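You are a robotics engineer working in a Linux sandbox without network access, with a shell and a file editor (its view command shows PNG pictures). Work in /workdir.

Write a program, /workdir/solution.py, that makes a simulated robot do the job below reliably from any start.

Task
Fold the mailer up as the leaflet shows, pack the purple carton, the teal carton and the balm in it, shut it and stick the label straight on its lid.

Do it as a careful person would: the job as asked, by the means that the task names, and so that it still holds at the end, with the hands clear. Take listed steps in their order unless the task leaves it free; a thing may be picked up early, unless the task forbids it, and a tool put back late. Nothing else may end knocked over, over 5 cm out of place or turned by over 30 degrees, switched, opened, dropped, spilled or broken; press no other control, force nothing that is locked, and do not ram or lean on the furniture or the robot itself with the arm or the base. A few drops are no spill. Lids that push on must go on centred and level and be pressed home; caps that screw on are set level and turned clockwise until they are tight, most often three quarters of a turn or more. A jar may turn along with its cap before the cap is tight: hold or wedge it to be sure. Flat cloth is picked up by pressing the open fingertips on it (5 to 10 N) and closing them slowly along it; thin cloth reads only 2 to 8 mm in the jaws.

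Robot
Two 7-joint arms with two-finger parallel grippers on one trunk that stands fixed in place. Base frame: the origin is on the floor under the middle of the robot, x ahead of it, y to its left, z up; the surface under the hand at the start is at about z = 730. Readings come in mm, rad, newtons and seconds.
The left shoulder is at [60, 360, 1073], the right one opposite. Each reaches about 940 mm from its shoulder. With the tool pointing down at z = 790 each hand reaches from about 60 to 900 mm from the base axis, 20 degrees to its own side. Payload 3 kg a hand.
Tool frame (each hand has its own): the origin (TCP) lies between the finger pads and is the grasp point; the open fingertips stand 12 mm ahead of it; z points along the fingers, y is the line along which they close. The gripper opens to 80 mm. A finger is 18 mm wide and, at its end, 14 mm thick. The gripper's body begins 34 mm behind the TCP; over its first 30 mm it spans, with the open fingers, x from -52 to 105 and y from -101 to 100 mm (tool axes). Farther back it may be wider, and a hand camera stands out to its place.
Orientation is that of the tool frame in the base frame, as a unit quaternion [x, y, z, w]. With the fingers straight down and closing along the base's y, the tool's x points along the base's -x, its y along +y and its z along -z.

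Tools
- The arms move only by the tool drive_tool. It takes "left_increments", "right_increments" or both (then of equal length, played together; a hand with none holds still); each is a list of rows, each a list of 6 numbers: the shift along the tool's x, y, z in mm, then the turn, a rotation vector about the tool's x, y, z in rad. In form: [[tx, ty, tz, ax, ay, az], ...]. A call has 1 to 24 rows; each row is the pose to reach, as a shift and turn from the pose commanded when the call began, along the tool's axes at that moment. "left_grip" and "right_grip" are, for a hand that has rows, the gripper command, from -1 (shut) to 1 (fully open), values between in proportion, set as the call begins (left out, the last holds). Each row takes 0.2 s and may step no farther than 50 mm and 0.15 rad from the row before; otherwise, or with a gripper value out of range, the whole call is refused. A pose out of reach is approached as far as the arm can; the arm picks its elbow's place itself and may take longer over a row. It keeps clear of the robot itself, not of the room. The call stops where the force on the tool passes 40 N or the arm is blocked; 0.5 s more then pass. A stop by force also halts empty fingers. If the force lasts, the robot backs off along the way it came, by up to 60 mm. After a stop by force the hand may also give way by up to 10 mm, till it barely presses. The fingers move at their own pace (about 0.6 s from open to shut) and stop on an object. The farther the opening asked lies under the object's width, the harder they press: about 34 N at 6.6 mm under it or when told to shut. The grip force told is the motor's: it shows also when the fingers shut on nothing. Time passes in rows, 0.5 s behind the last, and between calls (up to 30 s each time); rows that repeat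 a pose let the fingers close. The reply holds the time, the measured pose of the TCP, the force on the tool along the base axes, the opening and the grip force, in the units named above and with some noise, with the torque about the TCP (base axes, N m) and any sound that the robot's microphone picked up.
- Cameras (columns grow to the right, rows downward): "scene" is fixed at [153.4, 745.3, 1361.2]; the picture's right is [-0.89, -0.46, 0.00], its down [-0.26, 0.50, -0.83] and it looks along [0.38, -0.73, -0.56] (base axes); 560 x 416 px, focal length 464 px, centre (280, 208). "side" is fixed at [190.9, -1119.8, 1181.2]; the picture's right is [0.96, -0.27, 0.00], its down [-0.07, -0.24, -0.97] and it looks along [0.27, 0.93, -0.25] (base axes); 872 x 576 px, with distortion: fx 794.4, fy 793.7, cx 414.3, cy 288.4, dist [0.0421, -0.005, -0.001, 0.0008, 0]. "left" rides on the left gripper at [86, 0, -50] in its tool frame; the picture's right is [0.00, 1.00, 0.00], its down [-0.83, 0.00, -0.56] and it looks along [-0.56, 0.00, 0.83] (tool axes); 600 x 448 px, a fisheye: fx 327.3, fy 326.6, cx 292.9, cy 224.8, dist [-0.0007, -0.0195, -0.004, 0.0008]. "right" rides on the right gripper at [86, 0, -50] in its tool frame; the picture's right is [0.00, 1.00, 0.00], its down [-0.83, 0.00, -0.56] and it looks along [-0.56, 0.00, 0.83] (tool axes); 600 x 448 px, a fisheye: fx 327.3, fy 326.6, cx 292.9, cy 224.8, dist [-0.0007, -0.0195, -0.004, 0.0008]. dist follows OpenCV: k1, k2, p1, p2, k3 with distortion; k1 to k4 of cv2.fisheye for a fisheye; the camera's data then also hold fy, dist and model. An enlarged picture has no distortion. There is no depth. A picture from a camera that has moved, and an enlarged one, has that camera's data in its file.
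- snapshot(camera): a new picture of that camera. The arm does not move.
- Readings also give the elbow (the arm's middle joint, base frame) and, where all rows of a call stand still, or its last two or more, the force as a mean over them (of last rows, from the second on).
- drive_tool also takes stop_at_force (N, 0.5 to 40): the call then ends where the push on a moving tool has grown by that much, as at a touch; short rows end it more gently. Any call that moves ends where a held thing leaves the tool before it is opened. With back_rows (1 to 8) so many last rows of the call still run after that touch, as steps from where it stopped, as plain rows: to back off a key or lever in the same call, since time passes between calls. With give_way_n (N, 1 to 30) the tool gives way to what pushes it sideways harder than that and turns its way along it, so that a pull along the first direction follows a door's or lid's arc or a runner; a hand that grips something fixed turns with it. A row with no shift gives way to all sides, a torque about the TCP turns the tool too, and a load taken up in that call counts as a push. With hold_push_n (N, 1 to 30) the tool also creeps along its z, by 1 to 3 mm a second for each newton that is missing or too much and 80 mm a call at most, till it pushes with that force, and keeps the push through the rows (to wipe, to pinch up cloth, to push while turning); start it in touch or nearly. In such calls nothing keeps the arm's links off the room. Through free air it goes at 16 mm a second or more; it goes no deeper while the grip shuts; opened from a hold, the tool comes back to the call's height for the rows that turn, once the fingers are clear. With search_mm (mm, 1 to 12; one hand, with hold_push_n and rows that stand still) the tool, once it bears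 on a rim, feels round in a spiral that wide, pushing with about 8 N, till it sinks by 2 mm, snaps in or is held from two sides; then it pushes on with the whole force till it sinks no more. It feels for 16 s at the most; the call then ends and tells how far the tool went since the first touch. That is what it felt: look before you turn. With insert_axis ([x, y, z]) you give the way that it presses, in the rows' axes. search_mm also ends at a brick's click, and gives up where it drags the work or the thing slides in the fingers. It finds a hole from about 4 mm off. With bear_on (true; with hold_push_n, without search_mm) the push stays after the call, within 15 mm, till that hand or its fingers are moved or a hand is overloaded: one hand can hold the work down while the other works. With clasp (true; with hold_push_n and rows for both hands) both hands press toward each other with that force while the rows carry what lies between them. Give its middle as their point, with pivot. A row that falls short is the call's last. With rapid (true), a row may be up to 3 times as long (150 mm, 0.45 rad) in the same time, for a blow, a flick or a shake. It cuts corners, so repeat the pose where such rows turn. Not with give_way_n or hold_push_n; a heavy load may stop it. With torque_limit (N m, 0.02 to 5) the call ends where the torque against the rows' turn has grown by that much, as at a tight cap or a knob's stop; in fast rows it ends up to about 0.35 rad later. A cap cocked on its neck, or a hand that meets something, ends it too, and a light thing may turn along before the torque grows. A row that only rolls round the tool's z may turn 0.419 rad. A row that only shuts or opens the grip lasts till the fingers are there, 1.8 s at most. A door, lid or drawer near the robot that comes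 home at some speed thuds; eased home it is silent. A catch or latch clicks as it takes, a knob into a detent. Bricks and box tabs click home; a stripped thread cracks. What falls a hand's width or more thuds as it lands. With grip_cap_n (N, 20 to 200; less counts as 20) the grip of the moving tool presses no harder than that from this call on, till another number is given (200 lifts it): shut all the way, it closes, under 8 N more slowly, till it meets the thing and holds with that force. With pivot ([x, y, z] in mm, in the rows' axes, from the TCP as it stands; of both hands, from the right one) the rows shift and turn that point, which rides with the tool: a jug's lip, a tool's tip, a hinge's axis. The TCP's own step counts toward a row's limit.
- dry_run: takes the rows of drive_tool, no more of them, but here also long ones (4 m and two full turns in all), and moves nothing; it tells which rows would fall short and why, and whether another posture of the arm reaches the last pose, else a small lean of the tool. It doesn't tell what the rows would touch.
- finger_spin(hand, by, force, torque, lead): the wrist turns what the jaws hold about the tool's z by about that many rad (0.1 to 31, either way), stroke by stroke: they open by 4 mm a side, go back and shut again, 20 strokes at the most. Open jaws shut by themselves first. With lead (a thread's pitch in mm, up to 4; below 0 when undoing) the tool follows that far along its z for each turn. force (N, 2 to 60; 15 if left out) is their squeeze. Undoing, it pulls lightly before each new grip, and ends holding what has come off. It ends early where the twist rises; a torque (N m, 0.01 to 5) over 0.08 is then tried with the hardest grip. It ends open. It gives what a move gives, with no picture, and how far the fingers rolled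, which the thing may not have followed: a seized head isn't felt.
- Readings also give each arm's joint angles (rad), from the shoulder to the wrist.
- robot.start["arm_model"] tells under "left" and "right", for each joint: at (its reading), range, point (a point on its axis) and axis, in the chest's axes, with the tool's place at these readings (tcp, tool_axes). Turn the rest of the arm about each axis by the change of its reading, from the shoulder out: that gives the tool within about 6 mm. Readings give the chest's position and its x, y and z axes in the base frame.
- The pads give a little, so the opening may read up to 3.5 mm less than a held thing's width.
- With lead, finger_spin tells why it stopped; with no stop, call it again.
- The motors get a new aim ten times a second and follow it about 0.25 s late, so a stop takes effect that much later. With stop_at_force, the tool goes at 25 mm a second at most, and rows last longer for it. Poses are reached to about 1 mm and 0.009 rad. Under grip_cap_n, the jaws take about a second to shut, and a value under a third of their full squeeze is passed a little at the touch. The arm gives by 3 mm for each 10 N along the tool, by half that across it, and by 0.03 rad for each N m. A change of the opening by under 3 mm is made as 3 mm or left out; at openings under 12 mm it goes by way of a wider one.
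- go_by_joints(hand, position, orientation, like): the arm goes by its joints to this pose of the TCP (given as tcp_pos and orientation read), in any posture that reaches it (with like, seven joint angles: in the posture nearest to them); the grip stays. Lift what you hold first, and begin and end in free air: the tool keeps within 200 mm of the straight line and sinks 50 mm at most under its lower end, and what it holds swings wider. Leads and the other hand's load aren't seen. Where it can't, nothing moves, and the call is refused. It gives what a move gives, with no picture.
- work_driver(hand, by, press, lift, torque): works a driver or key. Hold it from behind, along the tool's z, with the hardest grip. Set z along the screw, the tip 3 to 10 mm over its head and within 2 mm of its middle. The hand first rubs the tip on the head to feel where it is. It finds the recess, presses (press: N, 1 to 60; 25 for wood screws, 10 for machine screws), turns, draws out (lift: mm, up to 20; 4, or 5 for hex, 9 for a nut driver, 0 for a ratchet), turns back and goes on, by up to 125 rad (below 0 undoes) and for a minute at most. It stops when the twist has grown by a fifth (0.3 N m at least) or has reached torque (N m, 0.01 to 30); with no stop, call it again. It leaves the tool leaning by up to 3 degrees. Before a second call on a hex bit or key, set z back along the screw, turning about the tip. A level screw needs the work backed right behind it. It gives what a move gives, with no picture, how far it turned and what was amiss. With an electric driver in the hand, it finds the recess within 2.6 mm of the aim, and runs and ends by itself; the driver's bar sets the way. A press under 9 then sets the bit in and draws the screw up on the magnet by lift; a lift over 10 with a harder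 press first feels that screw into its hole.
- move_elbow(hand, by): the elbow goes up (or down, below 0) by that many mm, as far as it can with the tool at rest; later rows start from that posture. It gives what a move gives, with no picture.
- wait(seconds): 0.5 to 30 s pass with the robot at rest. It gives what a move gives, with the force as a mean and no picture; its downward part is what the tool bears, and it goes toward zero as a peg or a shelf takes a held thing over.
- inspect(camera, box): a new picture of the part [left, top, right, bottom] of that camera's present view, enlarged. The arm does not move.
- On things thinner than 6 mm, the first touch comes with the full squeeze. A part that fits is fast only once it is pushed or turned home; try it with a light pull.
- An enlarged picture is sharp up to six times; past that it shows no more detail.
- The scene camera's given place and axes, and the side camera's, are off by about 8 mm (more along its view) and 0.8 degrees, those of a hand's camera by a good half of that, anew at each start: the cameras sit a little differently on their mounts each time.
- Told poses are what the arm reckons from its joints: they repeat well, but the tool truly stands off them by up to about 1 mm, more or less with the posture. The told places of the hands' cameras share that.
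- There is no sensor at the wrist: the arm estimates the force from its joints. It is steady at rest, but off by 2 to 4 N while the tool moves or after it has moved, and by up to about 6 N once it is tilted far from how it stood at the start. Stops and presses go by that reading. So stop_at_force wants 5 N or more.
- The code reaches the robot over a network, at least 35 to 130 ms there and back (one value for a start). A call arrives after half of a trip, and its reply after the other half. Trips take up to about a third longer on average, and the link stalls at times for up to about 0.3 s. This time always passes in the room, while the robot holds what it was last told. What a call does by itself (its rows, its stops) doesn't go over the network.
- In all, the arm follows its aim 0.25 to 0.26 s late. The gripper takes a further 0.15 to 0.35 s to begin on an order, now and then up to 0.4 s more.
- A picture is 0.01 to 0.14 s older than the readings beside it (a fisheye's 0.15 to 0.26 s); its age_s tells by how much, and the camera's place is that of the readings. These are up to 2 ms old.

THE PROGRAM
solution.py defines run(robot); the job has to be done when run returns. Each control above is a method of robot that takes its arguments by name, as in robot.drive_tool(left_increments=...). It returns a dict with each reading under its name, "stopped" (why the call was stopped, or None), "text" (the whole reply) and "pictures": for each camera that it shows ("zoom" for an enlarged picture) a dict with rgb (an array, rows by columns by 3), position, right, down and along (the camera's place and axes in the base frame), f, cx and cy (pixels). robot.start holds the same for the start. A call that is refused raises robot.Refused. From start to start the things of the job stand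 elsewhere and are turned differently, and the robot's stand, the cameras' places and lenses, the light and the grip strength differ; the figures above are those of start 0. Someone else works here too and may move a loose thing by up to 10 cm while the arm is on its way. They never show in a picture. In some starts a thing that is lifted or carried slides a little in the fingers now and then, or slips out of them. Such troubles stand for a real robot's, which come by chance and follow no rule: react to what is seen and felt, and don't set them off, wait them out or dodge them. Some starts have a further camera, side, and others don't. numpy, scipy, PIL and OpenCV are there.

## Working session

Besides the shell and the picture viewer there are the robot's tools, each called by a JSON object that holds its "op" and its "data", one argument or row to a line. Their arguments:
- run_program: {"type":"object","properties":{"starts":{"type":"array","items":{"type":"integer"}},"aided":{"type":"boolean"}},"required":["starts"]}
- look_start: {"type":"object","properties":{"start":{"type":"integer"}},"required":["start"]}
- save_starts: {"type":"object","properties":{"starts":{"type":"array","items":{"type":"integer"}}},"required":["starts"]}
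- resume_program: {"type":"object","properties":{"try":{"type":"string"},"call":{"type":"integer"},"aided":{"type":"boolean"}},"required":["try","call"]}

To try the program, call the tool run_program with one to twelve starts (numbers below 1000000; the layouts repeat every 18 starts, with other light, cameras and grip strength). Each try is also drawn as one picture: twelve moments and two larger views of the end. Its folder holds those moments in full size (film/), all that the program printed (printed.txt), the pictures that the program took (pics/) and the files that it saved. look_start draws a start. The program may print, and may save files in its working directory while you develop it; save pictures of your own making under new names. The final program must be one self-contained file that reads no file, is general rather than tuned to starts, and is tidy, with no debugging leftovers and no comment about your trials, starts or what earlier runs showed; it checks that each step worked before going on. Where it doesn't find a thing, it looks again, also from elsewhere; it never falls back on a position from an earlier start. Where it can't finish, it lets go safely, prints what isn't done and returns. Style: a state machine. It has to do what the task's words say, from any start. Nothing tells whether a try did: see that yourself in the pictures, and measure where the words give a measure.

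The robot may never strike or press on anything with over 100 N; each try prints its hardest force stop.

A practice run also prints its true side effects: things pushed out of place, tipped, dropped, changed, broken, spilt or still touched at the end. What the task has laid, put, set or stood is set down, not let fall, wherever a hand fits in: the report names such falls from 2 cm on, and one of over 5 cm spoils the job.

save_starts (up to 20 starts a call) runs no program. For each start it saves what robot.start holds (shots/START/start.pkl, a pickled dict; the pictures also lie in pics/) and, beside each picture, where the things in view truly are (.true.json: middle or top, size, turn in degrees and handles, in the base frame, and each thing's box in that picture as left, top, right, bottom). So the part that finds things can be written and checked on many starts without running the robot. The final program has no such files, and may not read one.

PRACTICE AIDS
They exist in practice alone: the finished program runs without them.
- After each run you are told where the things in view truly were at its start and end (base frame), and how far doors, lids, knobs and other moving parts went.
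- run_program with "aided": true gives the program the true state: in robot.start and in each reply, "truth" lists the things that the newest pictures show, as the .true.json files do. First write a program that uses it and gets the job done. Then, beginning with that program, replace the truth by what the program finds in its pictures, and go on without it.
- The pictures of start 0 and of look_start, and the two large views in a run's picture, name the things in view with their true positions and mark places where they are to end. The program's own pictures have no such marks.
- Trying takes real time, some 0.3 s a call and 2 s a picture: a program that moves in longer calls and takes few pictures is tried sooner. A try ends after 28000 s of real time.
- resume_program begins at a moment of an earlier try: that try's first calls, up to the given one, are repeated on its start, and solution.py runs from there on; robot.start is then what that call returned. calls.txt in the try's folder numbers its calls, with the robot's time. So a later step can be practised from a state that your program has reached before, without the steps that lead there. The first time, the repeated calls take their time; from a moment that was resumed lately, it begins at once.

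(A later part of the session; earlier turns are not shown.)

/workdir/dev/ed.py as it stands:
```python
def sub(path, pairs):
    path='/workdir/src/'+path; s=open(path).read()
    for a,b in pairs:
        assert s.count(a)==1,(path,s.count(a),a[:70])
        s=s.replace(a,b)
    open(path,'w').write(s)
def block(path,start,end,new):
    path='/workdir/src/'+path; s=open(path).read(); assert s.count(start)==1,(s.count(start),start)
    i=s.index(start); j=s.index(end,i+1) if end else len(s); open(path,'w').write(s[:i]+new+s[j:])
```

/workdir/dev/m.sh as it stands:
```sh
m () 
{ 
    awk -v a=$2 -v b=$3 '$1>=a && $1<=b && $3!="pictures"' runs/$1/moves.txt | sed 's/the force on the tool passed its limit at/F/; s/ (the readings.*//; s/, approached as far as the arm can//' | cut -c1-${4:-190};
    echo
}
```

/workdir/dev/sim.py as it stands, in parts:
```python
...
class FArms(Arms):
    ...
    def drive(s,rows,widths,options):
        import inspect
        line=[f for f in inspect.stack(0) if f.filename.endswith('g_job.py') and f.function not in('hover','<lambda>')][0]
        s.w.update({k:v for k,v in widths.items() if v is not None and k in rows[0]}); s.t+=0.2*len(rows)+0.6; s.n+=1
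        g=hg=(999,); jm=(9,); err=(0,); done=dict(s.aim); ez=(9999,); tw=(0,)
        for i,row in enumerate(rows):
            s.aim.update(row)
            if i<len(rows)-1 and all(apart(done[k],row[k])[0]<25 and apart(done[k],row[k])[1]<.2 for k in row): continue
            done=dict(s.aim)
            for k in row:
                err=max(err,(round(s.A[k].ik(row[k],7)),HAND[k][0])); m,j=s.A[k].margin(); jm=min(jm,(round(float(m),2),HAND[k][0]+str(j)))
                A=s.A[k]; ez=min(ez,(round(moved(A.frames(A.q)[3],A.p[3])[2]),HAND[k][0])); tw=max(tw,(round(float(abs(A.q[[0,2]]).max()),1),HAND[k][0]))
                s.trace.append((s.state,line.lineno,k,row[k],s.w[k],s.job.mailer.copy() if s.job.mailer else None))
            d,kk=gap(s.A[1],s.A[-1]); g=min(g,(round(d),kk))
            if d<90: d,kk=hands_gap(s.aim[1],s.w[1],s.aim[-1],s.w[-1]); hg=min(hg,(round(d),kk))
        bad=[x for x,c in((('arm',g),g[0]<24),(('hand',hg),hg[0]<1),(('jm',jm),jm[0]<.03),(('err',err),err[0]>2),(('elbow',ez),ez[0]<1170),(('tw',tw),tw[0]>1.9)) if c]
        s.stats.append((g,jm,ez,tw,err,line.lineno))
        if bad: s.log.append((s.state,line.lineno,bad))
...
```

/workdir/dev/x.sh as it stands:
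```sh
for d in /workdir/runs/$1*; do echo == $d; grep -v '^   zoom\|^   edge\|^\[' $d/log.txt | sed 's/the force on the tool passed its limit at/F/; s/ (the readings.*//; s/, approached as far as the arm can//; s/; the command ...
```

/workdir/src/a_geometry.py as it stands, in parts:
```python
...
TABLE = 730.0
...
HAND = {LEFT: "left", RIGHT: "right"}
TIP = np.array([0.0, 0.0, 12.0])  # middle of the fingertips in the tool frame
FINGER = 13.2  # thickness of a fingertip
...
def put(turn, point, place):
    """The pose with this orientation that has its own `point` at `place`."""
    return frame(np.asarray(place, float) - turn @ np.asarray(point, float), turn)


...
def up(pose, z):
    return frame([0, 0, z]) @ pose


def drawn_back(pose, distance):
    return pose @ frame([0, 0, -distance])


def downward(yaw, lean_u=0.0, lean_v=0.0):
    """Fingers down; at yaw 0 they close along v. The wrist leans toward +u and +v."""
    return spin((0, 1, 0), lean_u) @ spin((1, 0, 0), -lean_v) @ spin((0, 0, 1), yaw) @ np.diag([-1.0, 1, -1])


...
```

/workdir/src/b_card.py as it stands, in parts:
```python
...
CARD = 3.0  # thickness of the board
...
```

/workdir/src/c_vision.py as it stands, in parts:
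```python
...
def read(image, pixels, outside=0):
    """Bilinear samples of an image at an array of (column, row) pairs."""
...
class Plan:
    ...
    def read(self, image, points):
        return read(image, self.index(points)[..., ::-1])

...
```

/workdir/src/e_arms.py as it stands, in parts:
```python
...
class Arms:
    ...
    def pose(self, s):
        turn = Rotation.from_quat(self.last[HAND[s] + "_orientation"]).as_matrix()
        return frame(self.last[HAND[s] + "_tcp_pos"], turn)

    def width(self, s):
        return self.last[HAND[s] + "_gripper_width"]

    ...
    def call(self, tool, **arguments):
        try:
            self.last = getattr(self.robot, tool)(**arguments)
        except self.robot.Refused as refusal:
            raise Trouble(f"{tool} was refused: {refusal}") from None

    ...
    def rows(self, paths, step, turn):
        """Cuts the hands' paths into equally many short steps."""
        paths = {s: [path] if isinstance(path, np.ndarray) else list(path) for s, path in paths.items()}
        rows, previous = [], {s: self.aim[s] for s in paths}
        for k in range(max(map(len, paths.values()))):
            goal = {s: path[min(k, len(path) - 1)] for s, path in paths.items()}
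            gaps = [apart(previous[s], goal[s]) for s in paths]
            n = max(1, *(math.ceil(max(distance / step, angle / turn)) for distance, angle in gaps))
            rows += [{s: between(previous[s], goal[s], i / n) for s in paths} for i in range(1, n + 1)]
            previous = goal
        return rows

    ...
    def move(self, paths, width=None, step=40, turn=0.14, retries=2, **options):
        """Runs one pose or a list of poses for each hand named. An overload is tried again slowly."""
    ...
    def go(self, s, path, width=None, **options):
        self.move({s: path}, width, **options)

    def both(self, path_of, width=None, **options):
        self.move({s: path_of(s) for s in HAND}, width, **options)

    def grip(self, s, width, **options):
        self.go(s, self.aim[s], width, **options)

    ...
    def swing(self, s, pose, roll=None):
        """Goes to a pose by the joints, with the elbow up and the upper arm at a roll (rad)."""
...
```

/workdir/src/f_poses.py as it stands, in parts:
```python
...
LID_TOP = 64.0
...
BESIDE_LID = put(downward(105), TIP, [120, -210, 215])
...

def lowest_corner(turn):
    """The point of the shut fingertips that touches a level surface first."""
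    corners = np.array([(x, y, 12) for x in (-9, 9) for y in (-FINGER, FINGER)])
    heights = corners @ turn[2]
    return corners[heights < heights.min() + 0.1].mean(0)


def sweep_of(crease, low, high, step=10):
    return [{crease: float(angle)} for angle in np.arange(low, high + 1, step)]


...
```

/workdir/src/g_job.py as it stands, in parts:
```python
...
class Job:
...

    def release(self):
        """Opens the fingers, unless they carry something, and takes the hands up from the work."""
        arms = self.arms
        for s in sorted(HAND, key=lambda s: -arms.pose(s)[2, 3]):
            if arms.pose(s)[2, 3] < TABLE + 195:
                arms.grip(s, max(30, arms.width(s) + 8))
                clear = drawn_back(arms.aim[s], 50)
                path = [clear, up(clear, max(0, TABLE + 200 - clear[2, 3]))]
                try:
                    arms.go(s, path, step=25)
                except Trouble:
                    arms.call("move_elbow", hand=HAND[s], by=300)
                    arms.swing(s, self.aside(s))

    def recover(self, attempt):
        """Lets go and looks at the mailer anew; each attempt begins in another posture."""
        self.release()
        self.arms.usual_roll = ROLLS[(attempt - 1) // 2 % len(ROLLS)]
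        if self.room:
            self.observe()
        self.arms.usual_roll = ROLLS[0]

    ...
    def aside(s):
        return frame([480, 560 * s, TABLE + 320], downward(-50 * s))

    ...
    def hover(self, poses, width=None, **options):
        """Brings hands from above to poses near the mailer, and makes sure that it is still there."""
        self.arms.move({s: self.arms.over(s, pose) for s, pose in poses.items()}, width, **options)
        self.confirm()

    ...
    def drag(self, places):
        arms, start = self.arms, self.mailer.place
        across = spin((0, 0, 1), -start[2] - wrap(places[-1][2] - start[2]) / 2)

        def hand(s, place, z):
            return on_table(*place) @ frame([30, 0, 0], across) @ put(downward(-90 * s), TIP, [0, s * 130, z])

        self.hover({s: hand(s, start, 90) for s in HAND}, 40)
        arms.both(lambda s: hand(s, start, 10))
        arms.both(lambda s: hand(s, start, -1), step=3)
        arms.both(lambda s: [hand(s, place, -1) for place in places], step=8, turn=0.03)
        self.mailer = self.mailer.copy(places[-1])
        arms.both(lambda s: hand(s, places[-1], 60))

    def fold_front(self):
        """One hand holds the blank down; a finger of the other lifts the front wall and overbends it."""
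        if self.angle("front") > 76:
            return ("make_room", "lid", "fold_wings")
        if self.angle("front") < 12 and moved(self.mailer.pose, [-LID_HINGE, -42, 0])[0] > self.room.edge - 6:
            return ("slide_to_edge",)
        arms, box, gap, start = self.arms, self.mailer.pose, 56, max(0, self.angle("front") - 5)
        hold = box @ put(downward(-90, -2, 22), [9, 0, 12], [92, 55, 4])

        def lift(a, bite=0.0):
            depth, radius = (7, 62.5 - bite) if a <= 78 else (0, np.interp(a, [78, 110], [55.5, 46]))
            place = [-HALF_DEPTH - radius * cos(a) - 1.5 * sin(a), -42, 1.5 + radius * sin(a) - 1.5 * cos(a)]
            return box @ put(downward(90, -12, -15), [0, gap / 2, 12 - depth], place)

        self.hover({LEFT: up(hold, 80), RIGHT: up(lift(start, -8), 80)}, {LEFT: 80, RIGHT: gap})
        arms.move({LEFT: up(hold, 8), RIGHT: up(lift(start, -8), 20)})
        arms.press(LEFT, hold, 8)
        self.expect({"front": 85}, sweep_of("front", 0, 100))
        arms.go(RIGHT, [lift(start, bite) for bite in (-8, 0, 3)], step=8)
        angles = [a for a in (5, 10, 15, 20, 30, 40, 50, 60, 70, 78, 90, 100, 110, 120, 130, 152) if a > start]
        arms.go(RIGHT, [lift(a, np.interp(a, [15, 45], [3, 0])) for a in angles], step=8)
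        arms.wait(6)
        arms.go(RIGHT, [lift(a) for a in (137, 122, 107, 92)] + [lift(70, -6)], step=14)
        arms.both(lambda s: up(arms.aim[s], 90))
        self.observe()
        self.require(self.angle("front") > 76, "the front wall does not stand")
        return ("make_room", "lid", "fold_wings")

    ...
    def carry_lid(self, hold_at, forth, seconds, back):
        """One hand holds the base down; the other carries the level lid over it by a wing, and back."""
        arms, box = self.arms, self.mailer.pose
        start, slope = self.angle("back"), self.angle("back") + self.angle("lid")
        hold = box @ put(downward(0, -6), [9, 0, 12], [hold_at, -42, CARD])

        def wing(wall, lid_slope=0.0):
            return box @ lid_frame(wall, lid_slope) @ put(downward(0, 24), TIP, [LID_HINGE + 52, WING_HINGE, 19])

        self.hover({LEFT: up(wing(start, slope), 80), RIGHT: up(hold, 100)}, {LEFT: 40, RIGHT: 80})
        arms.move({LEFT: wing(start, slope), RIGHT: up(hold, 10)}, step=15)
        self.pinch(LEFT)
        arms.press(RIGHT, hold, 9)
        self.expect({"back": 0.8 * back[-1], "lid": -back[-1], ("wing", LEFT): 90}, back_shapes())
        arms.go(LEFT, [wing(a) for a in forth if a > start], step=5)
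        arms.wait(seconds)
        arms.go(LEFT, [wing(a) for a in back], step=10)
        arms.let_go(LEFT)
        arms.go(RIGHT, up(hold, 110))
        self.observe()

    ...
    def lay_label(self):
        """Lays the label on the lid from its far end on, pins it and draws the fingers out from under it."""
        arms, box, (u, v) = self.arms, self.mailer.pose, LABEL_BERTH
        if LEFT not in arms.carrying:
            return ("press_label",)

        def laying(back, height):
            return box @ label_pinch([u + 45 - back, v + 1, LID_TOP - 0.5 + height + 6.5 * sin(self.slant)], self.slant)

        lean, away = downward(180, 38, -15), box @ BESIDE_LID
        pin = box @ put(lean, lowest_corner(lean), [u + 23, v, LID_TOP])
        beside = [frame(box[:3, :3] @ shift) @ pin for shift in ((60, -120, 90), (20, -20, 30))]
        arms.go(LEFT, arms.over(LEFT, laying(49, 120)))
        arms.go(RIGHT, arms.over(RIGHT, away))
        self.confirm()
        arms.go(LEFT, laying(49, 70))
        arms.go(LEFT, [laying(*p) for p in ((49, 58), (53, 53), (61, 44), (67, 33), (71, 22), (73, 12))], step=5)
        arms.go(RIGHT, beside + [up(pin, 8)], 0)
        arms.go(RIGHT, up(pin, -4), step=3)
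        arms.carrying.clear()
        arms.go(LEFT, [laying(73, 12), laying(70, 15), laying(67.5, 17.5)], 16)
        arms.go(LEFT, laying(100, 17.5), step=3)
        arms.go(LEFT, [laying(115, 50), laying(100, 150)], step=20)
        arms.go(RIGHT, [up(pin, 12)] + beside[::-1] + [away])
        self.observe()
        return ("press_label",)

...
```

```bash
cd /workdir && cat src/c_vision.py
```

```text
# ------------------------------------------------------------------------------------- seeing

BOARD, MAT = 0.165, -0.135  # their chroma, (R - G) / (R + G), in white light
PINK, GREEN = 0.065, -0.05  # the limits that tell them from the rest
TRAY = 6.0  # thickness of the tray that the goods stand on
LABEL, LABEL_HEIGHT = (90.0, 60.0), 75.0
FEEDER = rectangle(-50, 100, -62, 62)  # in the label's frame, whose x runs from the free end inward


def hand_boxes(width):
    """Boxes (x0, x1, y0, y1, z0, z1) in the tool frame that make up a hand."""
    boxes = [(-21, 21, -98, 98, -46, -34), (-31, 31, -102, 102, -100, -46)]
    for s in (1, -1):
        for half, thick, z0, z1 in ((9, FINGER, -5.5, 12), (10.5, 18, -14, -5.5), (10.5, 25, -34, -14)):
            boxes.append((-half, half, *sorted((s * width / 2, s * (width / 2 + thick))), z0, z1))
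    return boxes


def box_edges(box, n=6):
    corners = np.array([(x, y, z) for x in box[:2] for y in box[2:4] for z in box[4:]], float)
    return np.vstack([np.linspace(corners[i], corners[i | bit], n)
                      for i in range(8) for bit in (1, 2, 4) if not i & bit])


def read(image, pixels, outside=0):
    """Bilinear samples of an image at an array of (column, row) pairs."""
    flat = pixels.reshape(-1, 2).astype(np.float32)
    rows = max(1, -(-len(flat) // 4096))
    grid = np.resize(flat, (rows, -(-len(flat) // rows) or 1, 2))
    values = cv2.remap(image, grid, None, cv2.INTER_LINEAR, borderValue=outside)
    return values.reshape(-1, *image.shape[2:])[:len(flat)].reshape(pixels.shape[:-1] + image.shape[2:])


def chroma_of(rgb):
    return (rgb[..., 0] - rgb[..., 1]) / (rgb[..., 0] + rgb[..., 1] + 20)


def red_gain(rgb):
    """The factor on red that takes the colour cast out of a picture of the blank on the mat."""
    chroma, casts = chroma_of(rgb[::3, ::3]), np.arange(-0.12, 0.12, 0.004)
    board, mat = (np.exp(-((chroma.reshape(-1, 1) - casts - usual) / 0.02) ** 2).sum(0) for usual in (BOARD, MAT))
    return math.exp(-2.2 * casts[(board * mat).argmax()])


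class View:
    """One picture of a hand's fisheye camera.

    `mounts` holds each camera's offset on its hand and `gains` its white balance, which its first picture sets.
    """

    def __init__(self, picture, side, hands, mounts, gains):
        self.side, self.mounts = side, mounts
        self.told = frame(picture["position"], np.column_stack([picture[k] for k in ("right", "down", "along")]))
        self.scale = np.array([picture["f"], picture.get("fy", picture["f"])])
        self.centre, self.lens = np.array([picture["cx"], picture["cy"]]), np.array(picture["dist"], float)
        self.rgb = cv2.GaussianBlur(np.asarray(picture["rgb"], np.float32), (0, 0), 0.6)
        if side not in gains:
            gains[side] = red_gain(self.rgb)
        self.rgb[..., 0] *= np.interp(self.rgb[..., 0], [240, 254], [gains[side], max(gains[side], 1.04)])
        self.redness, self.chroma = self.rgb[..., 0] - self.rgb[..., 1], chroma_of(self.rgb)
        self.clear = self.unhidden(hands)
        mat = self.rgb[(self.chroma < GREEN) & (self.clear > 0)]
        self.tone = np.log((self.rgb + 5) / (np.median(mat if len(mat) > 500 else self.rgb[self.clear > 0], 0) + 5))

    @property
    def camera(self):
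        offset = self.mounts[self.side]
        return self.told @ frame(offset[:3], cv2.Rodrigues(np.radians(offset[3:]))[0])

    def project(self, points):
        local = moved(inv(self.camera), points)
        radius = np.hypot(local[..., 0], local[..., 1]) + 1e-9
        angle = np.minimum(np.arctan2(radius, local[..., 2]), 1.45)
        bent = angle * np.polyval([*self.lens[::-1], 1], angle ** 2)
        return local[..., :2] * (bent / radius)[..., None] * self.scale + self.centre

    def unhidden(self, hands):
        """1 where the picture shows the room, 0 on the hands and outside the lens's circle."""
        rows, columns = np.indices(self.chroma.shape)
        clear = (np.hypot(columns - self.centre[0], rows - self.centre[1]) < self.scale[0] * 0.98).astype(np.uint8)
        for side, (pose, width) in hands.items():
            boxes = hand_boxes(width) + [(-52, 105, -22, 22, -85, -42), (-50, 50, -50, 50, -290, -100)] * (side != self.side)
            for box in boxes:
                points = moved(pose, box_edges(box))
                points = points[moved(inv(self.camera), points)[:, 2] > 15]
                if len(points) > 2:
                    cv2.fillConvexPoly(clear, cv2.convexHull(self.project(points).astype(np.int32)), 0)
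        return cv2.erode(clear, np.ones((13, 13), np.uint8), borderValue=0).astype(np.float32)

    def sees(self, pixels):
        return read(self.clear, pixels) > 0.99

    def silhouette(self, mailer):
        mask = np.zeros(self.chroma.shape, np.uint8)
        for name, pose in mailer.frames().items():
            corners = np.array(PANELS[name].outline, float)
            ring = np.linspace(corners, np.roll(corners, -1, 0), 8, endpoint=False, axis=1).reshape(-1, 2)
            for z in (0, CARD):
                cv2.fillPoly(mask, [np.round(self.project(moved(pose, at_height(ring, z))) * 8).astype(np.int32)], 1, shift=3)
        return mask.astype(np.float32)

    def gradient(self, points, normals):
        """How many pixels each point's image moves along its normal for a mm along x, y and z."""
        here = self.project(points)
        return np.stack([((self.project(points + 0.1 * axis) - here) * normals).sum(1) / 0.1 for axis in np.eye(3)], 1)

    def image_normals(self, points, outward, tangents):
        pixels = self.project(points)
        along = self.project(points + tangents) - pixels
        normals = along[:, ::-1] * (1, -1) / (np.linalg.norm(along, axis=1, keepdims=True) + 1e-9)
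        return pixels, normals * np.sign(((self.project(points + outward) - pixels) * normals).sum(1))[:, None]


def steepest_fall(image, pixels, normals, reach, allowed=None):
    """Offset along each normal at which an image falls most steeply, and that fall per pixel."""
    steps = np.arange(-reach - 1, reach + 1.25, 0.5)
    profile = read(image, pixels[:, None] + steps[:, None] * normals[:, None])
    fall = profile[:, :-2] - profile[:, 2:]
    inner = fall[:, 1:-1]
    peaks = (inner >= fall[:, :-2]) & (inner >= fall[:, 2:])
    steps = steps[2:-2]
    if allowed:
        peaks &= allowed(pixels[:, None] + steps[:, None] * normals[:, None], normals[:, None])
    best = (inner * peaks * (1 - 0.3 * np.abs(steps) / reach)).argmax(1)
    rows = np.arange(len(best))
    a, b, c = (fall[rows, best + k] for k in range(3))
    return steps[best] + np.clip(0.25 * (a - c) / np.minimum(a - 2 * b + c, -1e-6), -0.25, 0.25), b * peaks[rows, best]


def open_rim(view, mailer):
    """The points of the mailer's rim that stand against the room: panels, places, image normals."""
    eye, frames = view.camera[:3, 3], mailer.frames()
    names, points, outward, tangents = [], [], [], []
    for name, panel in PANELS.items():
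        pose = frames[name]
        near_face = CARD if (eye - pose[:3, 3]) @ pose[:3, 2] > CARD / 2 else 0.0
        names += [name] * len(panel.rim)
        points.append(moved(pose, at_height(panel.rim, near_face)))
        outward.append(panel.outward @ pose[:3, :2].T)
        tangents.append(np.cross(outward[-1], pose[:3, 2]))
    points = np.vstack(points)
    pixels, normals = view.image_normals(points, np.vstack(outward), np.vstack(tangents))
    mask = view.silhouette(mailer)
    outside = np.maximum(read(mask, pixels + 4 * normals), read(mask, pixels + 7 * normals))
    index = np.flatnonzero(view.sees(pixels) & (read(mask, pixels - 3 * normals) > 0.9) & (outside < 0.1))
    return [names[i] for i in index], points[index], normals[index]


def rim_matches(view, mailer, reach):
    """The open rim, how far from each point the picture has the board's edge, and whether it has one."""
    names, points, normals = open_rim(view, mailer)

    def board_against_room(at, normal):
        inner, outer = read(view.chroma, at - 3 * normal), read(view.chroma, at + 4 * normal)
        return (inner > PINK) & (outer < np.minimum(PINK, inner - 0.08)) & view.sees(at)

    offset, fall = steepest_fall(view.redness, view.project(points), normals, reach, board_against_room)
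    return names, points, normals, offset, fall > 2


class Fit:
    """The mailer fitted to the outlines in some views.

    `slack` gives, for each crease that is fitted too, how far off its guess may be. With
    `calibrate` the cameras' places on their hands are fitted along with it.
    """

    def __init__(self, views, guess, slack=None, calibrate=False, reaches=(14, 10, 7, 5, 3, 3, 2)):
        self.mailer, self.views, slack = guess.copy(), views, slack or {}
        creases, sides = list(slack), [LEFT, RIGHT] * calibrate
        spread = np.array([15, 15, 6, *slack.values()] + [4, 4, 4, 0.5, 0.5, 0.5] * len(sides), float)
        drift = np.concatenate([np.zeros(3 + len(creases)), *(views[0].mounts[s] for s in sides)])
        for reach in reaches:
            rows, offsets = self.linearise(reach, creases, sides)
            change = np.zeros(len(spread))
            for scale in (reach, reach / 2, reach / 3, reach / 4):
                weights = 0.3 / (1 + ((offsets - rows @ change) / max(scale, 0.7)) ** 2) ** 2 / max(1, reach / 3) ** 2
                normal = rows.T @ (rows * weights[:, None]) + np.diag(spread ** -2)
                change = np.linalg.solve(normal, rows.T @ (weights * offsets) - drift / spread ** 2)
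            drift += change
            self.mailer.place += change[:3]
            for name, delta in zip(creases, change[3:]):
                self.mailer.angles[name] += delta
            for s, delta in zip(sides, change[3 + len(creases):].reshape(-1, 6)):
                views[0].mounts[s] += delta
        deviation = np.sqrt(np.diag(inv(normal)))
        self.doubt = max(deviation[0], deviation[1], 2 * deviation[2])
        self.crease_doubt = dict(zip(creases, deviation[3:]))
        self.count()

    def linearise(self, reach, creases, sides):
        frames, rows, offsets = self.mailer.frames(), [], []
        for view in self.views:
            names, points, normals, offset, found = rim_matches(view, self.mailer, reach)
            pull = view.gradient(points, normals)

            def turning(axis, centre):
                return np.radians((np.cross(axis, points - centre) * pull).sum(1))

            columns = [pull[:, 0], pull[:, 1], turning((0, 0, 1), frames["base"][:3, 3])]
            for crease in creases:
                carried = {name for name in PANELS if crease in lineage(name)}
                pose, panel = frames[crease], PANELS[crease]
                columns.append(turning(pose[:3, :3] @ panel.axis, moved(pose, panel.hinge)) * [n in carried for n in names])
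            camera = view.camera
            for s in sides:
                own = float(s == view.side)
                columns += [-own * pull @ axis for axis in camera[:3, :3].T]
                columns += [-own * turning(axis, camera[:3, 3]) for axis in camera[:3, :3].T]
            rows.append(np.column_stack(columns)[found])
            offsets.append(offset[found])
        return np.vstack(rows), np.concatenate(offsets)

    def count(self):
        """For each panel, how many rim points should show and how many do."""
        self.expected, self.matched = dict.fromkeys(PANELS, 0), dict.fromkeys(PANELS, 0)
        for view in self.views:
            names, _, _, _, found = rim_matches(view, self.mailer, 2)
            for name, hit in zip(names, found):
                self.expected[name] += 1
                self.matched[name] += int(hit)
        self.share = sum(self.matched.values()) / max(1, sum(self.expected.values()))


def best_folds(views, mailer, choices):
    """Takes from each list of possible crease angles the one whose shape covers the pink best."""
    pinks = [np.where(view.chroma > PINK, 1, -1) * view.clear for view in views]

    def cover(angles):
        surprise = sum(abs(angle - mailer.angles[name]) for name, angle in angles.items())
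        shape = mailer.copy(angles=angles)
        return sum((view.silhouette(shape) * pink).sum() for view, pink in zip(views, pinks)) - 2 * surprise

    for choice in choices:
        mailer = mailer.copy(angles=max(choice, key=cover))
    return mailer


def search_mailer(views, mailer, span=132, turn=40):
    """A rough new place for a mailer that has been moved."""
    shifts = np.array([(x, y, 0) for x in range(-span, span + 1, 11) for y in range(-span, span + 1, 11)])
    best = (-np.inf,)
    for yaw in range(-turn, turn + 1, 5):
        turned, scores = mailer.copy(mailer.place + (0, 0, yaw)), 0
        for view in views:
            _, points, normals = open_rim(view, turned)
            pull = view.gradient(points, normals)[::2]
            outward = 9 * pull / np.linalg.norm(pull, axis=1, keepdims=True)
            pink = np.where(view.chroma > PINK, 1, -1).astype(np.float32) * view.clear
            inner, outer = (read(pink, view.project(points[::2] + k * outward + shifts[:, None])) for k in (-1, 1))
            scores = scores + (inner - outer).sum(1) / max(1, len(pull))
        best = max(best, (scores.max(), *(turned.place + shifts[scores.argmax()])))
    return mailer.copy(best[1:])


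class Plan:
    """A grid over the table; rows run along x and columns along y."""

    def __init__(self, x0, x1, y0, y1, cell):
        self.origin, self.cell = np.array([x0, y0], float), cell
        self.points = np.stack(np.meshgrid(np.arange(x0, x1, cell), np.arange(y0, y1, cell), indexing="ij"), -1)
        self.shape = self.points.shape[:2]

    def index(self, points):
        return (np.asarray(points)[..., :2] - self.origin) / self.cell

    def level(self, z):
        return np.dstack([self.points, np.full(self.shape, z)])

    def paint(self, polygons):
        mask = np.zeros(self.shape, np.uint8)
        for polygon in polygons:
            cv2.fillPoly(mask, [np.round(self.index(polygon)[:, ::-1] * 8).astype(np.int32)], 1, shift=3)
        return mask

    def under(self, mailer):
        frames = mailer.frames()
        return self.paint([moved(frames[name], at_height(panel.outline, 0)) for name, panel in PANELS.items()])

    def gap(self, mask):
        """How far each cell is from a mask."""
        return cv2.distanceTransform(1 - mask, cv2.DIST_L2, 5) * self.cell

    def read(self, image, points):
        return read(image, self.index(points)[..., ::-1])

    def tally(self, views, z, feature):
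        """The sum of a feature over the views that see each cell at height z, and their number."""
        total, seen = np.zeros(self.shape, np.float32), np.zeros(self.shape, np.float32)
        for view in views:
            pixels = view.project(self.level(z))
            visible = view.sees(pixels)
            total += read(feature(view).astype(np.float32), pixels) * visible
            seen += visible
        return total, seen

    def from_above(self, views, z, feature):
        total, seen = self.tally(views, z, feature)
        return total / np.maximum(seen, 1)

    def stamp(self, polygons, yaw):
        """Polygons turned by yaw, as a kernel with their origin in its middle."""
        reach = self.cell * (max(np.linalg.norm(p, axis=1).max() for p in polygons) // self.cell + 2)
        around = Plan(-reach, reach + 1, -reach, reach + 1, self.cell)
        return around.paint([np.array(p) @ spin((0, 0, 1), yaw)[:2, :2].T for p in polygons]).astype(np.float32)

    def sweep(self, image, kernel, outside=0):
        """The sum of an image under a kernel, for the kernel's middle on each cell."""
        return cv2.filter2D(image - outside, -1, kernel, borderType=cv2.BORDER_CONSTANT) + outside * kernel.sum()

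    def best_place(self, image, parts, score, yaws):
        """Score and (x, y, yaw) of the best place for a pattern; `score` gets each part's mean."""
        best = (-np.inf,)
        for yaw in yaws:
            kernels = [self.stamp(part, yaw) for part in parts]
            scores = score(*(self.sweep(image, k / k.sum()) for k in kernels))
            cell = np.unravel_index(scores.argmax(), self.shape)
            best = max(best, (scores[cell], *self.points[cell], yaw))
        return best[0], np.array(best[1:], float)


def find_blank(views):
    """A rough place of the flat blank, by sliding its shape over the pink seen from above."""
    plan = Plan(100, 1000, -400, 750, 5)
    pink = plan.from_above(views, TABLE + CARD, lambda view: np.where(view.chroma > PINK, 1, -1))
    shape = [panel.outline for panel in PANELS.values()]
    wider = [np.array(p) + 20 * heading(a) for p in shape for a in range(0, 360, 45)]
    _, place = plan.best_place(pink, [shape, wider], lambda card, both: card - 0.66 * both, range(-180, 180, 4))
    return Mailer(*place)


def fit_rectangle(views, guess, size, z, reach=6, turns=np.arange(-6, 6.5, 1.0)):
    """Fits a level rectangle, or a block with that top, to colour edges.

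    Gives (x, y, yaw) and the mean step of colour at the edges.
    """
    place, cell = np.array(guess, float), 0.5
    shifts = np.arange(-reach, reach + cell, cell)
    best = (-np.inf, place)
    for yaw in place[2] + turns:
        pose, total, shift = on_table(*place[:2], yaw, z), 0.0, np.zeros(3)
        for axis in (0, 1):
            steps = []
            for sign, view in product((1, -1), views):
                faces_camera = sign * (inv(pose) @ view.camera)[axis, 3] > size[axis] / 2 + 15
                for depth in (0, *size[2:] * bool(faces_camera)):
                    points = np.full((2, len(shifts), 24, 3), -float(depth))
                    points[..., axis] = (sign * size[axis] / 2 + shifts + [[-1.2], [1.2]])[..., None]
                    points[..., 1 - axis] = np.linspace(-0.45, 0.45, 24) * size[1 - axis]
                    pixels = view.project(moved(pose, points))
                    if view.sees(pixels).mean() > 0.9:
                        before, after = read(view.tone, pixels)
                        quarters = (before - after).reshape(len(shifts), 4, -1, 3).mean(2)
                        steps.append(np.log(np.clip(np.linalg.norm(quarters, axis=2).min(1) + 0.04, 0, 1.2)))
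            scores = np.mean(steps or [-np.inf], 0) - 0.3 * (shifts / 14) ** 2
            shift[axis] = shifts[scores.argmax()]
            total += scores.max() / 2
        if total > best[0]:
            best = (total, np.array([*moved(pose, shift)[:2], yaw]))
    return best[1], math.exp(best[0])


class Good:
    """One of the things to pack: its size, its place across the box and its colour's likeness."""

    def __init__(self, name, size, berth, likeness):
        self.name, self.size, self.berth, self.likeness = name, size, berth, likeness
        self.place, self.top, self.lifted = None, None, False

    def hue(self, view):
        red, green, blue = np.moveaxis(view.tone, 2, 0)
        return np.clip(self.likeness(red - green, blue - green), 0, 1)

    def outline(self, margin=0):
        u, v = np.array(self.size[:2]) / 2 + margin
        return rectangle(-u, u, -v, v)

    def find(self, view, plan, mailer):
        """Looks for a block of its colour and size beside the mailer; tells whether there is one."""
        top, pattern = TABLE + TRAY + self.size[2], [[self.outline()], [self.outline(12)]]
        colour = plan.from_above([view], top, self.hue)
        colour *= 1 - plan.paint([moved(mailer.pose, at_height(rectangle(-70, 70, -100, 100), 0))])

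        def sample(image, points):
            return read(image, view.project(moved(on_table(*self.place, top), at_height(points, 0))))

        for _ in range(3):
            _, self.place = plan.best_place(colour, pattern, np.subtract, range(-90, 90, 6))
            colour[np.linalg.norm(plan.points - self.place[:2], axis=2) < 40] = 0
            on_mat = np.mean(sample(view.chroma, along_outline(self.outline(6), 5)[0]) < GREEN) > 0.85
            self.top = top - TRAY * on_mat
            self.shows(view, 14)
            if self.shows(view, 4) and sample(self.hue(view), inside_outline(self.outline(), 3)).mean() > 0.3:
                return True
        return False

    def shows(self, view, reach):
        """Whether its edges show within reach of its place, which they correct."""
        self.place, contrast = fit_rectangle([view], self.place, self.size, self.top, reach)
        return contrast > 0.25

    def share_in(self, view, mailer):
        """How much of its top shows within the box."""
        spots = moved(mailer.pose, at_height(inside_outline(rectangle(-55, 55, -85, 85), 2), CARD + self.size[2]))
        return read(self.hue(view), view.project(spots)).sum() * 4 / np.prod(self.size[:2])


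def make_goods():
    """The goods in packing order. Colours are logs of red / green and blue / green, against the mat's."""
    return [
        Good("purple carton", (74, 27, 27), -43, lambda r, b: np.minimum(r - 0.15, 1.5 * b - 0.5 * r - 0.05) / 0.25),
        Good("teal carton", (74, 27, 27), 0, lambda r, b: np.minimum.reduce(
            [(0.2 - r) / 0.12, (b - 0.02) / 0.04, (0.3 - b) / 0.1])),
        Good("balm", (70, 26, 22), 43, lambda r, b: np.minimum((r - 0.1) / 0.15, (-b - 0.5 * r - 0.02) / 0.35)),
    ]


def find_label(views, plan):
    """(x, y, yaw) of the white label on its dark feeder, or None."""
    z = TABLE + LABEL_HEIGHT
    light = plan.from_above(views, z, lambda view: np.clip(view.tone[..., 1] - 0.1, -0.6, 0.7))
    parts = [[rectangle(-42, 42, -27, 27)], [rectangle(-5, 45, 34, 54)], [rectangle(-5, 45, -54, -34)],
             [rectangle(49, 90, -50, 50)]]
    for _ in range(4):
        _, rough = plan.best_place(light, parts, lambda paper, *dark: paper - np.maximum.reduce(dark),
                                   range(-180, 180, 6))
        place, contrast = fit_rectangle(views, rough, LABEL, z, 9, np.arange(-10, 10.5))
        if contrast > 0.22:
            return fit_rectangle(views, place, LABEL, z, 3, np.arange(-2, 2.1, 0.25))[0]
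        light[np.linalg.norm(plan.points - rough[:2], axis=2) < 50] = 0
    return None


def find_table_edge(views):
    """x of the table's front edge: the fall from light to dark just before the mat begins."""
    plan = Plan(160, 700, -100, 450, 2)
    green, _ = plan.tally(views, TABLE, lambda view: (view.chroma < GREEN) & (view.tone.mean(2) > -0.7))
    solid = cv2.erode((green > 1.5).astype(np.uint8), np.ones((9, 9), np.uint8), borderValue=0)
    columns = np.flatnonzero(solid.any(0))
    if len(columns) < 30:
        return None
    mat = np.percentile(plan.points[solid.argmax(0)[columns], 0, 0], 20) - 8
    points = np.array([(mat - 16, y, TABLE) for y in range(-100, 450, 10)])
    edges = []
    for view in views:
        if view.camera[0, 3] > mat:
            pixels, normals = view.image_normals(points, np.array([-1, 0, 0]), np.array([0, 1, 0]))
            offset, fall = steepest_fall(view.rgb.mean(2), pixels, normals, 10)
            found = (fall > 8) & view.sees(pixels) & (np.abs(read(view.chroma, pixels)) < 0.12)
            edges += list((points[:, 0] + offset / view.gradient(points, normals)[:, 0])[found])
    return float(np.median(edges)) if len(edges) > 8 else None
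```

```bash
cd /workdir && tail -40 exp/c.py; ls runs | tail -12; sh dev/x.sh 111 220
```

```text
def zoom(s,cam,point,size):
    "enlarged picture about a point"
    p=s.robot.snapshot(camera=cam)['pictures'][cam]
    if cam in('left','right'):
        side=LEFT if cam=='left' else RIGHT
        px=View(p,side,{},s.mounts,s.gains).project(np.array(point,float))
    else:
        d=np.array(point)-p['position']; px=np.array([d@p['right'],d@p['down']])/(d@p['along'])*p['f']+[p['cx'],p['cy']]
    r=size/np.linalg.norm(np.array(point)-p['position'])*p['f']; H,W=p['rgb'].shape[:2]
    box=[int(max(0,px[0]-r)),int(max(0,px[1]-r*.75)),int(min(W,px[0]+r)),int(min(H,px[1]+r*.75))]
    try: s.robot.inspect(camera=cam,box=box); print('   zoom',cam,s.robot.n)
    except s.robot.Refused as e: print('   nozoom',cam,box,e)
def layout(s):
    y=s.mailer.place[2]; return 4 if y>90 else 11 if y>-12 else 13

def tw(s,tag):
    s.robot.snapshot(camera='scene'); tr=s.robot.tr; I=inv(s.M0); t=tr['mailer']
    print('  ',tag,s.robot.n,'mailer',moved(I,t['centre']),t['yaw']+90,t['tilt'],'towel',tr.get('pink towel',{}).get('centre'),*[(I[:3,:3]@s.arms.force(h)).astype(int) for h in HAND],'w',s.arms.width(LEFT),s.arms.last['left_wrist_torque'],'%.0f'%(time.time()-_T0))
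VAR=dict(a_side4=(4,0,0,-1,130),b_side10=(10,0,0,-2,130),c_side25hard=(25,0,0,-4,130),d_lean22g80=(0,-22,80,-1,195),e_lean35g80=(0,35,80,-1,195),f_side3lean15g80=(3,15,80,-2,195),g_side2lean22=(2,-22,80,-2,70),h_side6g80=(6,0,80,-2,130),i_sideback15=(-15,0,0,-2,130))
def exp(s):
    s.survey(); A=s.arms; s.drag([np.array([s.room.edge+150,s.mailer.place[1],s.mailer.place[2]])]); s.observe(); home=s.mailer.place.copy()
    for name,(lu,lv,gap,z,vv) in VAR.items():
        start=s.mailer.place.copy()
        def hand(h,place,zz):
            T=downward(-90*h,-lu,-h*lv); c=np.array([(x,y,12) for x in(-9,9) for y in(-gap/2-FINGER,gap/2+FINGER)]); hh=c@T[2]
            return on_table(*place)@put(T,c[hh<hh.min()+.1].mean(0),[0,h*vv,zz])
        A.move({h:A.over(h,hand(h,start,40)) for h in HAND},gap); A.both(lambda h:hand(h,start,10)); A.both(lambda h:hand(h,start,z),step=3)
        F=[int(A.force(h)[2]) for h in HAND]; stops=[]; P=[home+np.array([12*math.sin(k*.5),10*math.cos(k*.5),3*math.sin(k*.3)]) for k in range(93)]
        P=[start+(P[0]-start)*t for t in(.25,.5,.75)]+P; k=0
        while k<len(P):
            try: A.both(lambda h:[hand(h,p,z) for p in P[k:k+24]],retries=0); k+=24
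            except Trouble as e:
                m=re.search(r'row (\d+) \((\w).*limit at (\d+)',str(e))
                if not m: stops.append(str(e)); break
                stops.append(m[2]+m[3]+'@%d'%(k+int(m[1]))); k+=int(m[1])
                if len(stops)>1: P=P[:k]
        s.mailer=s.mailer.copy(P[-1]); A.both(lambda h:up(A.aim[h],60)); s.observe(); print('VAR',name,F,s.mailer.place-P[-1],*stops)
Dev.exp=exp
107_start11
108_start11
109_start22
109_start28
109_start29
109_start31
110_start1
110_start2
110_start6
110_start8
111_start6
111_start8
== /workdir/runs/111_start6
   see 29 [401.2 130.8 -4] s1.00 d0.4 err[-0.8 -0.2 -0]
   see 41 [415.1 130.3 -2.1] s0.99 d0.4 err[-0.9 0.3 -0.1]
VAR a_side4 [11, 8] [3.1 3.8 0.1]
   see 53 [414.4 126.2 -2] s0.99 d0.4 err[-0.6 0.2 0]
VAR b_side10 [11, 9] [2.3 -0.3 0.2]
   ! 55  0 left hand out of reach: row 1 (row 1: joint 6 at its end (1 is at the shoulder); short by 31 mm and 0 rad)
   shot 57
exp: a pose is out of reach
Not done: exp, and the steps after it.
   towel [] [[508, 485, 753]]
END [63 107s/187]
== /workdir/runs/111_start8
   ! 23 drag 268 stopped in row 2 (left hand): F 46 N
   see 31 [434 193.3 11.2] s0.94 d0.4 err[-2 0.3 0.2]
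   see 43 [448.4 190.9 13.5] s0.98 d0.3 err[-1.6 0.9 -0.5]
VAR a_side4 [11, 7] [3.6 1.9 0.4]
   see 55 [446.6 190.6 13.7] s0.92 d0.3 err[-1.4 1.6 -0.3]
VAR b_side10 [13, 7] [1.8 1.6 0.6]
   see 68 [446.5 192.9 14.1] s0.96 d0.3 err[-1.5 0.9 0.1]
VAR c_side25hard [18, 10] [1.7 3.9 1]
   ! 72  0 stopped in row 19 (left hand): F 48 N
   ! 74  0 stopped in row 12 (left hand): F 42 N
   see 79 [437.2 203.8 14.6] s0.95 d0.3 err[-1.8 0.8 -0.4]
VAR d_lean22g80 [14, 6] [-1.1 1.2 2.2] l48@19 l42@55
   see 91 [450.2 199.3 13.5] s0.94 d0.3 err[-1.8 1.3 0.5]
VAR e_lean35g80 [19, 9] [5.4 10.3 0.3]
   see 103 [448.7 191.6 13.2] s0.93 d0.4 err[-1.3 0.6 0.2]
VAR f_side3lean15g80 [13, 9] [3.9 2.7 0.1]
   ! 108  0 stopped in row 2 (left hand): F 40 N
   ! 109  0 stopped in row 14 (left hand): F 40 N
   see 114 [427.4 191.4 9.4] s0.95 d0.3 err[-1.6 0.4 0.4]
VAR g_side2lean22 [10, 8] [2.4 -8.5 1.1] l40@26 l40@40
   see 126 [448.1 191.8 13.6] s0.92 d0.4 err[-1.9 0.8 -0.4]
VAR h_side6g80 [13, 6] [3.3 2.8 0.5]
   see 138 [447 191.9 13.1] s0.93 d0.3 err[-1 0.9 0.1]
VAR i_sideback15 [16, 7] [2.2 2.9 -0]
   towel [] [[559, 477, 748]]
END [140 316s/875]
```

```bash
cd /workdir && for r in 09[0-9] 10[0-9]; do grep -H "passed its limit" runs/${r}_*/log.txt 2>/dev/null; done | grep '   !' | sed -E 's#runs/([0-9]+_start[0-9]+)/log.txt: +! ([0-9]+) (\w+) ([0-9]+) .*row ([0-9]+) \((\w+) hand\).*limit at ([0-9]+) N.*#\1 \3:\4 \6 \7#' | cut -c1-100 | awk '{k=$2" "$3; a[k]=a[k]" "$1"="$4} END{for(k in a) print k, a[k]}' | sed 's/_start/s/g' | sort | cut -c1-400
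```

```text
! 13  runs/100s11/log.txt:=0 runs/104s11/log.txt:=0
! 18  runs/104s11/log.txt:=0
! 22  runs/101s4/log.txt:=0
! 23  runs/104s11/log.txt:=0
! 27  runs/099s11/log.txt:=0 runs/101s11/log.txt:=0 runs/101s4/log.txt:=0
! 29  runs/101s4/log.txt:=0
! 34  runs/099s11/log.txt:=0 runs/101s11/log.txt:=0
! 37  runs/101s11/log.txt:=0
! 39  runs/101s11/log.txt:=0
! 41  runs/099s11/log.txt:=0
! 42  runs/099s13/log.txt:=release
! 50  runs/099s11/log.txt:=release
! 56  runs/105s13/log.txt:=0
carry_lid:366 right  097s16=40 097s6=40
carry_lid:368 right  097s16=40
crease_side:427 left  097s5=45
drag:255 left  097s8=40 097s9=40 097s9=40
drag:255 right  097s3=40 097s9=40
drag:256 left  105s13=40
drag:268 left  109s22=44 109s22=41 109s22=42
drag:268 right  109s22=40 109s22=40
fold_front:277 left  097s16=40
shut_lid:655 left  097s8=49 097s8=51 097s8=53 097s8=54
twist_ear:408 left  097s6=40
unhook_cloth:235 right  109s29=40 109s29=40 109s31=40 109s31=40
```

```bash
cd /workdir && cp -r src bak/src_111 && python - <<'E'
exec(open('/workdir/dev/ed.py').read())
block('f_poses.py','def lowest_corner(turn):','def sweep_of','''def touching(turn, place, width=0):
    """The pose that has the lowest edge or corner of the fingertips at a place.

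    Both fingers pressed flat on the board would chatter, so a hand that presses it leans on one of them.
    """
    corners = np.array([(x, y * (width / 2 + FINGER), 12) for x in (-9, 9) for y in (-1, 1)])
    heights = corners @ turn[2]
    return put(turn, corners[heights < heights.min() + 0.1].mean(0), place)


''')
sub('g_job.py',[
('''        lean, away = downward(180, 38, -15), box @ BESIDE_LID
        pin = box @ put(lean, lowest_corner(lean), [u + 23, v, LID_TOP])
''','''        pin, away = box @ touching(downward(180, 38, -15), [u + 23, v, LID_TOP]), box @ BESIDE_LID
'''),
('put(downward(-90 * s), TIP, [0, s * 130, z])','touching(downward(-90 * s, 8), [0, s * 130, z])'),
('self.hover({s: hand(s, start, 90) for s in HAND}, 40)','self.hover({s: hand(s, start, 90) for s in HAND}, 0)'),
('arms.both(lambda s: hand(s, start, -1), step=3)','arms.both(lambda s: hand(s, start, -2), step=3)'),
('[hand(s, place, -1) for place in places]','[hand(s, place, -2) for place in places]'),
('hold = box @ put(downward(-90, -2, 22), [9, 0, 12], [92, 55, 4])','hold = box @ touching(downward(-90, -5, 22), [39, 55, 2], 80)'),
('hold = box @ put(downward(0, -6), [9, 0, 12], [hold_at, -42, CARD])','hold = box @ touching(downward(0, -6, 3.5), [hold_at, 11, CARD], 80)'),
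])
block('g_job.py','    def release(self):','    def recover','''    def release(self):
        """Opens the fingers, unless they carry something, and takes the hands up from the work."""
        arms, paths = self.arms, {}
        for s in sorted(HAND, key=lambda s: -arms.pose(s)[2, 3]):
            if arms.pose(s)[2, 3] < TABLE + 195:
                arms.grip(s, max(30, arms.width(s) + 8))
                clear = drawn_back(arms.aim[s], 50)
                paths[s] = [clear, up(clear, max(0, TABLE + 200 - clear[2, 3]))]
        try:
            arms.move(paths, step=25)
        except Trouble:
            for s, path in paths.items():
                try:
                    arms.go(s, path[-1], step=25)
                except Trouble:
                    arms.call("move_elbow", hand=HAND[s], by=300)
                    arms.swing(s, self.aside(s))

''')
sub('e_arms.py',[('range(max(map(len, paths.values())))','range(max(map(len, paths.values()), default=0))')])
E
sh dev/x.sh 109 200; . dev/m.sh; m 109_start22 33 60
```

```text
== /workdir/runs/109_start22
   cloth 19 20 [541.3 534.9] [511, 535, 754]
   ! 26 drag 268 stopped in row 10 (right hand): F 40 N
   see 33 [436.5 147.3 108.5] s0.90 d0.3 err[0.5 -0.7 -0.5]
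   cloth 36 19 [532.5 503.7] [507, 512, 748]
   see 54 [436.4 144.5 108.1] s0.99 d0.3 err[0.4 -0.5 0.1]
   see 67 [426.4 150.9 88.2] s1.00 d0.3 err[0.4 -1.1 0.2]
   see 82 [413 162.4 68.8] s0.99 d0.3 err[0 -0.6 -0.2]
   ! 89 drag 268 stopped in row 2 (left hand): F 44 N
   ! 91 drag 268 stopped in row 3 (left hand): F 41 N
   see 99 [401.2 175.8 48.6] s0.99 d0.3 err[0.2 -0.2 -0.4]
   ! 106 drag 268 stopped in row 5 (left hand): F 42 N
   ! 108 drag 268 stopped in row 7 (right hand): F 40 N
   see 116 [380.8 190.2 27.1] s1.00 d0.3 err[0.8 -0.8 0.1]
   see 129 [352.1 181.3 6.5] s0.99 d0.3 err[0.1 -0.7 -0.5]
   see 143 [352.3 180.5 2.3] s0.99 d0.3 err[0.3 -0.5 0.3]
   see 161 [352.1 180.3 3.3] s1.00 d0.3 err[0.1 -0.7 0.3] F=86
   see 175 [460.8 169.9 -0.2] s0.97 d0.3 err[0.8 -1.1 -0.2]
   towel [] [[507, 512, 748]]
END [177 255s/558]
== /workdir/runs/109_start28
   cloth 19 21 [579.3 579.9] [559, 584, 753]
   see 32 [450.4 251 -11.8] s0.99 d0.3 err[-1.6 0 0.2]
   cloth 35 0 [574.9 573.3] [558, 583, 752]
   see 48 [411.2 237.2 -2.3] s0.98 d0.4 err[-0.8 0.2 -0.3]
   see 66 [410.7 237.8 -1.8] s0.98 d0.4 err[-1.3 0.8 0.2] F=84
   see 80 [468.7 224.7 0] s0.99 d0.4 err[-1.3 0.7 0]
   towel [] [[558, 583, 752]]
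END [82 103s/160]
== /workdir/runs/109_start29
   cloth 19 30 [534.5 486] [509, 485, 753]
   see 32 [441.1 132.2 -7.2] s0.92 d0.4 err[-0.9 0.2 -0.2]
   cloth 35 30 [529.5 443.9] [506, 444, 748]
   ! 45 unhook_cloth 235 stopped in row 10 (right hand): F 40 N
   see 51 [445.8 138 -0.9] s0.91 d0.3 err[-1.2 0 0.1]
   cloth 54 24 [527.8 444.7] [503, 439, 747]
   ! 64 unhook_cloth 235 stopped in row 9 (right hand): F 40 N
   see 70 [447 136.9 -1.5] s0.90 d0.3 err[-1 -0.1 0.5]
   cloth 73 20 [529.2 443.8] [506, 437, 748]
   ! 83 unhook_cloth 235 stopped in row 12 (left hand): the force on the tool changed by as much as was asked
   see 89 [453.1 160 -8.1] s0.91 d0.3 err[-0.9 -0 -0.1]
   cloth 92 24 [534.9 449.2] [513, 441, 749]
   see 105 [368.1 137.3 0.4] s0.91 d0.3 err[-0.9 -0.7 0.4]
   see 117 [357.1 135.3 0.3] s0.90 d0.4 err[-0.9 -0.7 0.3]
   see 134 [356.3 135.9 0.7] s0.88 d0.4 err[-0.7 -0.1 -0.3] F=86
   see 148 [448.9 129.9 0.4] s0.88 d0.3 err[-1.1 -0.1 0.4]
   towel [] [[497, 430, 747]]
END [150 199s/516]
== /workdir/runs/109_start31
   cloth 19 16 [578.6 528.1] [559, 535, 753]
   see 32 [409.7 199.1 -16.7] s0.94 d0.4 err[-0.3 0.1 0.3]
   cloth 35 8 [571 514.2] [553, 526, 750]
   ! 45 unhook_cloth 235 stopped in row 8 (right hand): F 40 N
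   see 52 [414.2 207.6 -15.7] s0.92 d0.3 err[-0.8 -0.4 0.3]
   cloth 55 14 [572.1 511.6] [553, 523, 749]
   ! 65 unhook_cloth 235 stopped in row 11 (left hand): the force on the tool changed by as much as was asked
   see 71 [434 238.7 -14.9] s0.94 d0.3 err[-1 -0.3 0.1]
   cloth 74 21 [579.7 519.9] [557, 525, 749]
   see 82 [434.2 238.8 -14.9] s0.90 d0.3 err[-0.8 -0.2 0.1]
   ! 89 unhook_cloth 235 stopped in row 18 (right hand): F 40 N
   see 95 [457.9 269.3 -14.5] s0.96 d0.3 err[-0.1 -0.7 -0.5]
   cloth 98 8 [609.3 534.3] [588, 544, 757]
   see 111 [415.4 180.4 -2.2] s0.95 d0.3 err[-0.6 -0.6 -0.2]
   see 124 [408.1 173 -0.8] s0.93 d0.4 err[0.1 -0 0.2]
   see 142 [407.2 173.5 -0.2] s0.94 d0.3 err[-0.8 -0.5 -0.2] F=84
   see 156 [464.6 179.7 -0.1] s0.94 d0.3 err[-0.4 -1.3 -0.1]
   towel [] [[588, 544, 757]]
END [158 226s/570]
34 41 see_cloth 202  L[268 -160 318] F[0 1 0] w80.1
37 47 unhook_cloth 229  L[207 -158 90] F[0 1 1] w49.9 R[122 48 95] F[0 0 0] w80.1
41 50 unhook_cloth 230  L[207 -158 20] F[1 1 -1] w49.9 R[123 48 26] F[-1 0 0] w80.1
42 52 unhook_cloth 231  L[207 -159 3] F[0 3 12] w50.2
43 53 unhook_cloth 232  L[206 -160 4] F[-1 0 11] w4.0
44 54 unhook_cloth 233  R[122 48 12] F[-1 0 0] w80.1
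45 56 unhook_cloth 233  R[122 48 5] F[-2 0 10] w79.9
46 66 unhook_cloth 235  L[375 -275 104] F[-1 2 1] w2.9
47 68 unhook_cloth 235  L[392 -290 110] F[-2 2 1] w2.9
48 70 unhook_cloth 238  L[360 -252 50] F[0 1 0] w2.9
49 76 unhook_cloth 239  L[360 -252 50] F[-1 1 0] w50.4
50 78 unhook_cloth 240  L[360 -252 140] F[0 1 1] w50.4 R[122 49 91] F[-1 0 1] w80.1
51 82 withdraw 99  L[222 -88 260] F[0 2 1] w80.1 R[-158 38 259] F[1 -1 0] w80.1
55 86 drag 265  L[160 -3 90] F[0 1 1] w40.0 R[-100 2 89] F[0 -1 0] w40.0
59 89 drag 266  L[160 -4 10] F[-1 2 1] w40.0 R[-100 2 9] F[0 1 -1] w40.0
60 90 drag 267  L[160 -3 3] F[1 3 13] w39.8 R[-99 2 3] F[-2 4 9] w40.0
```

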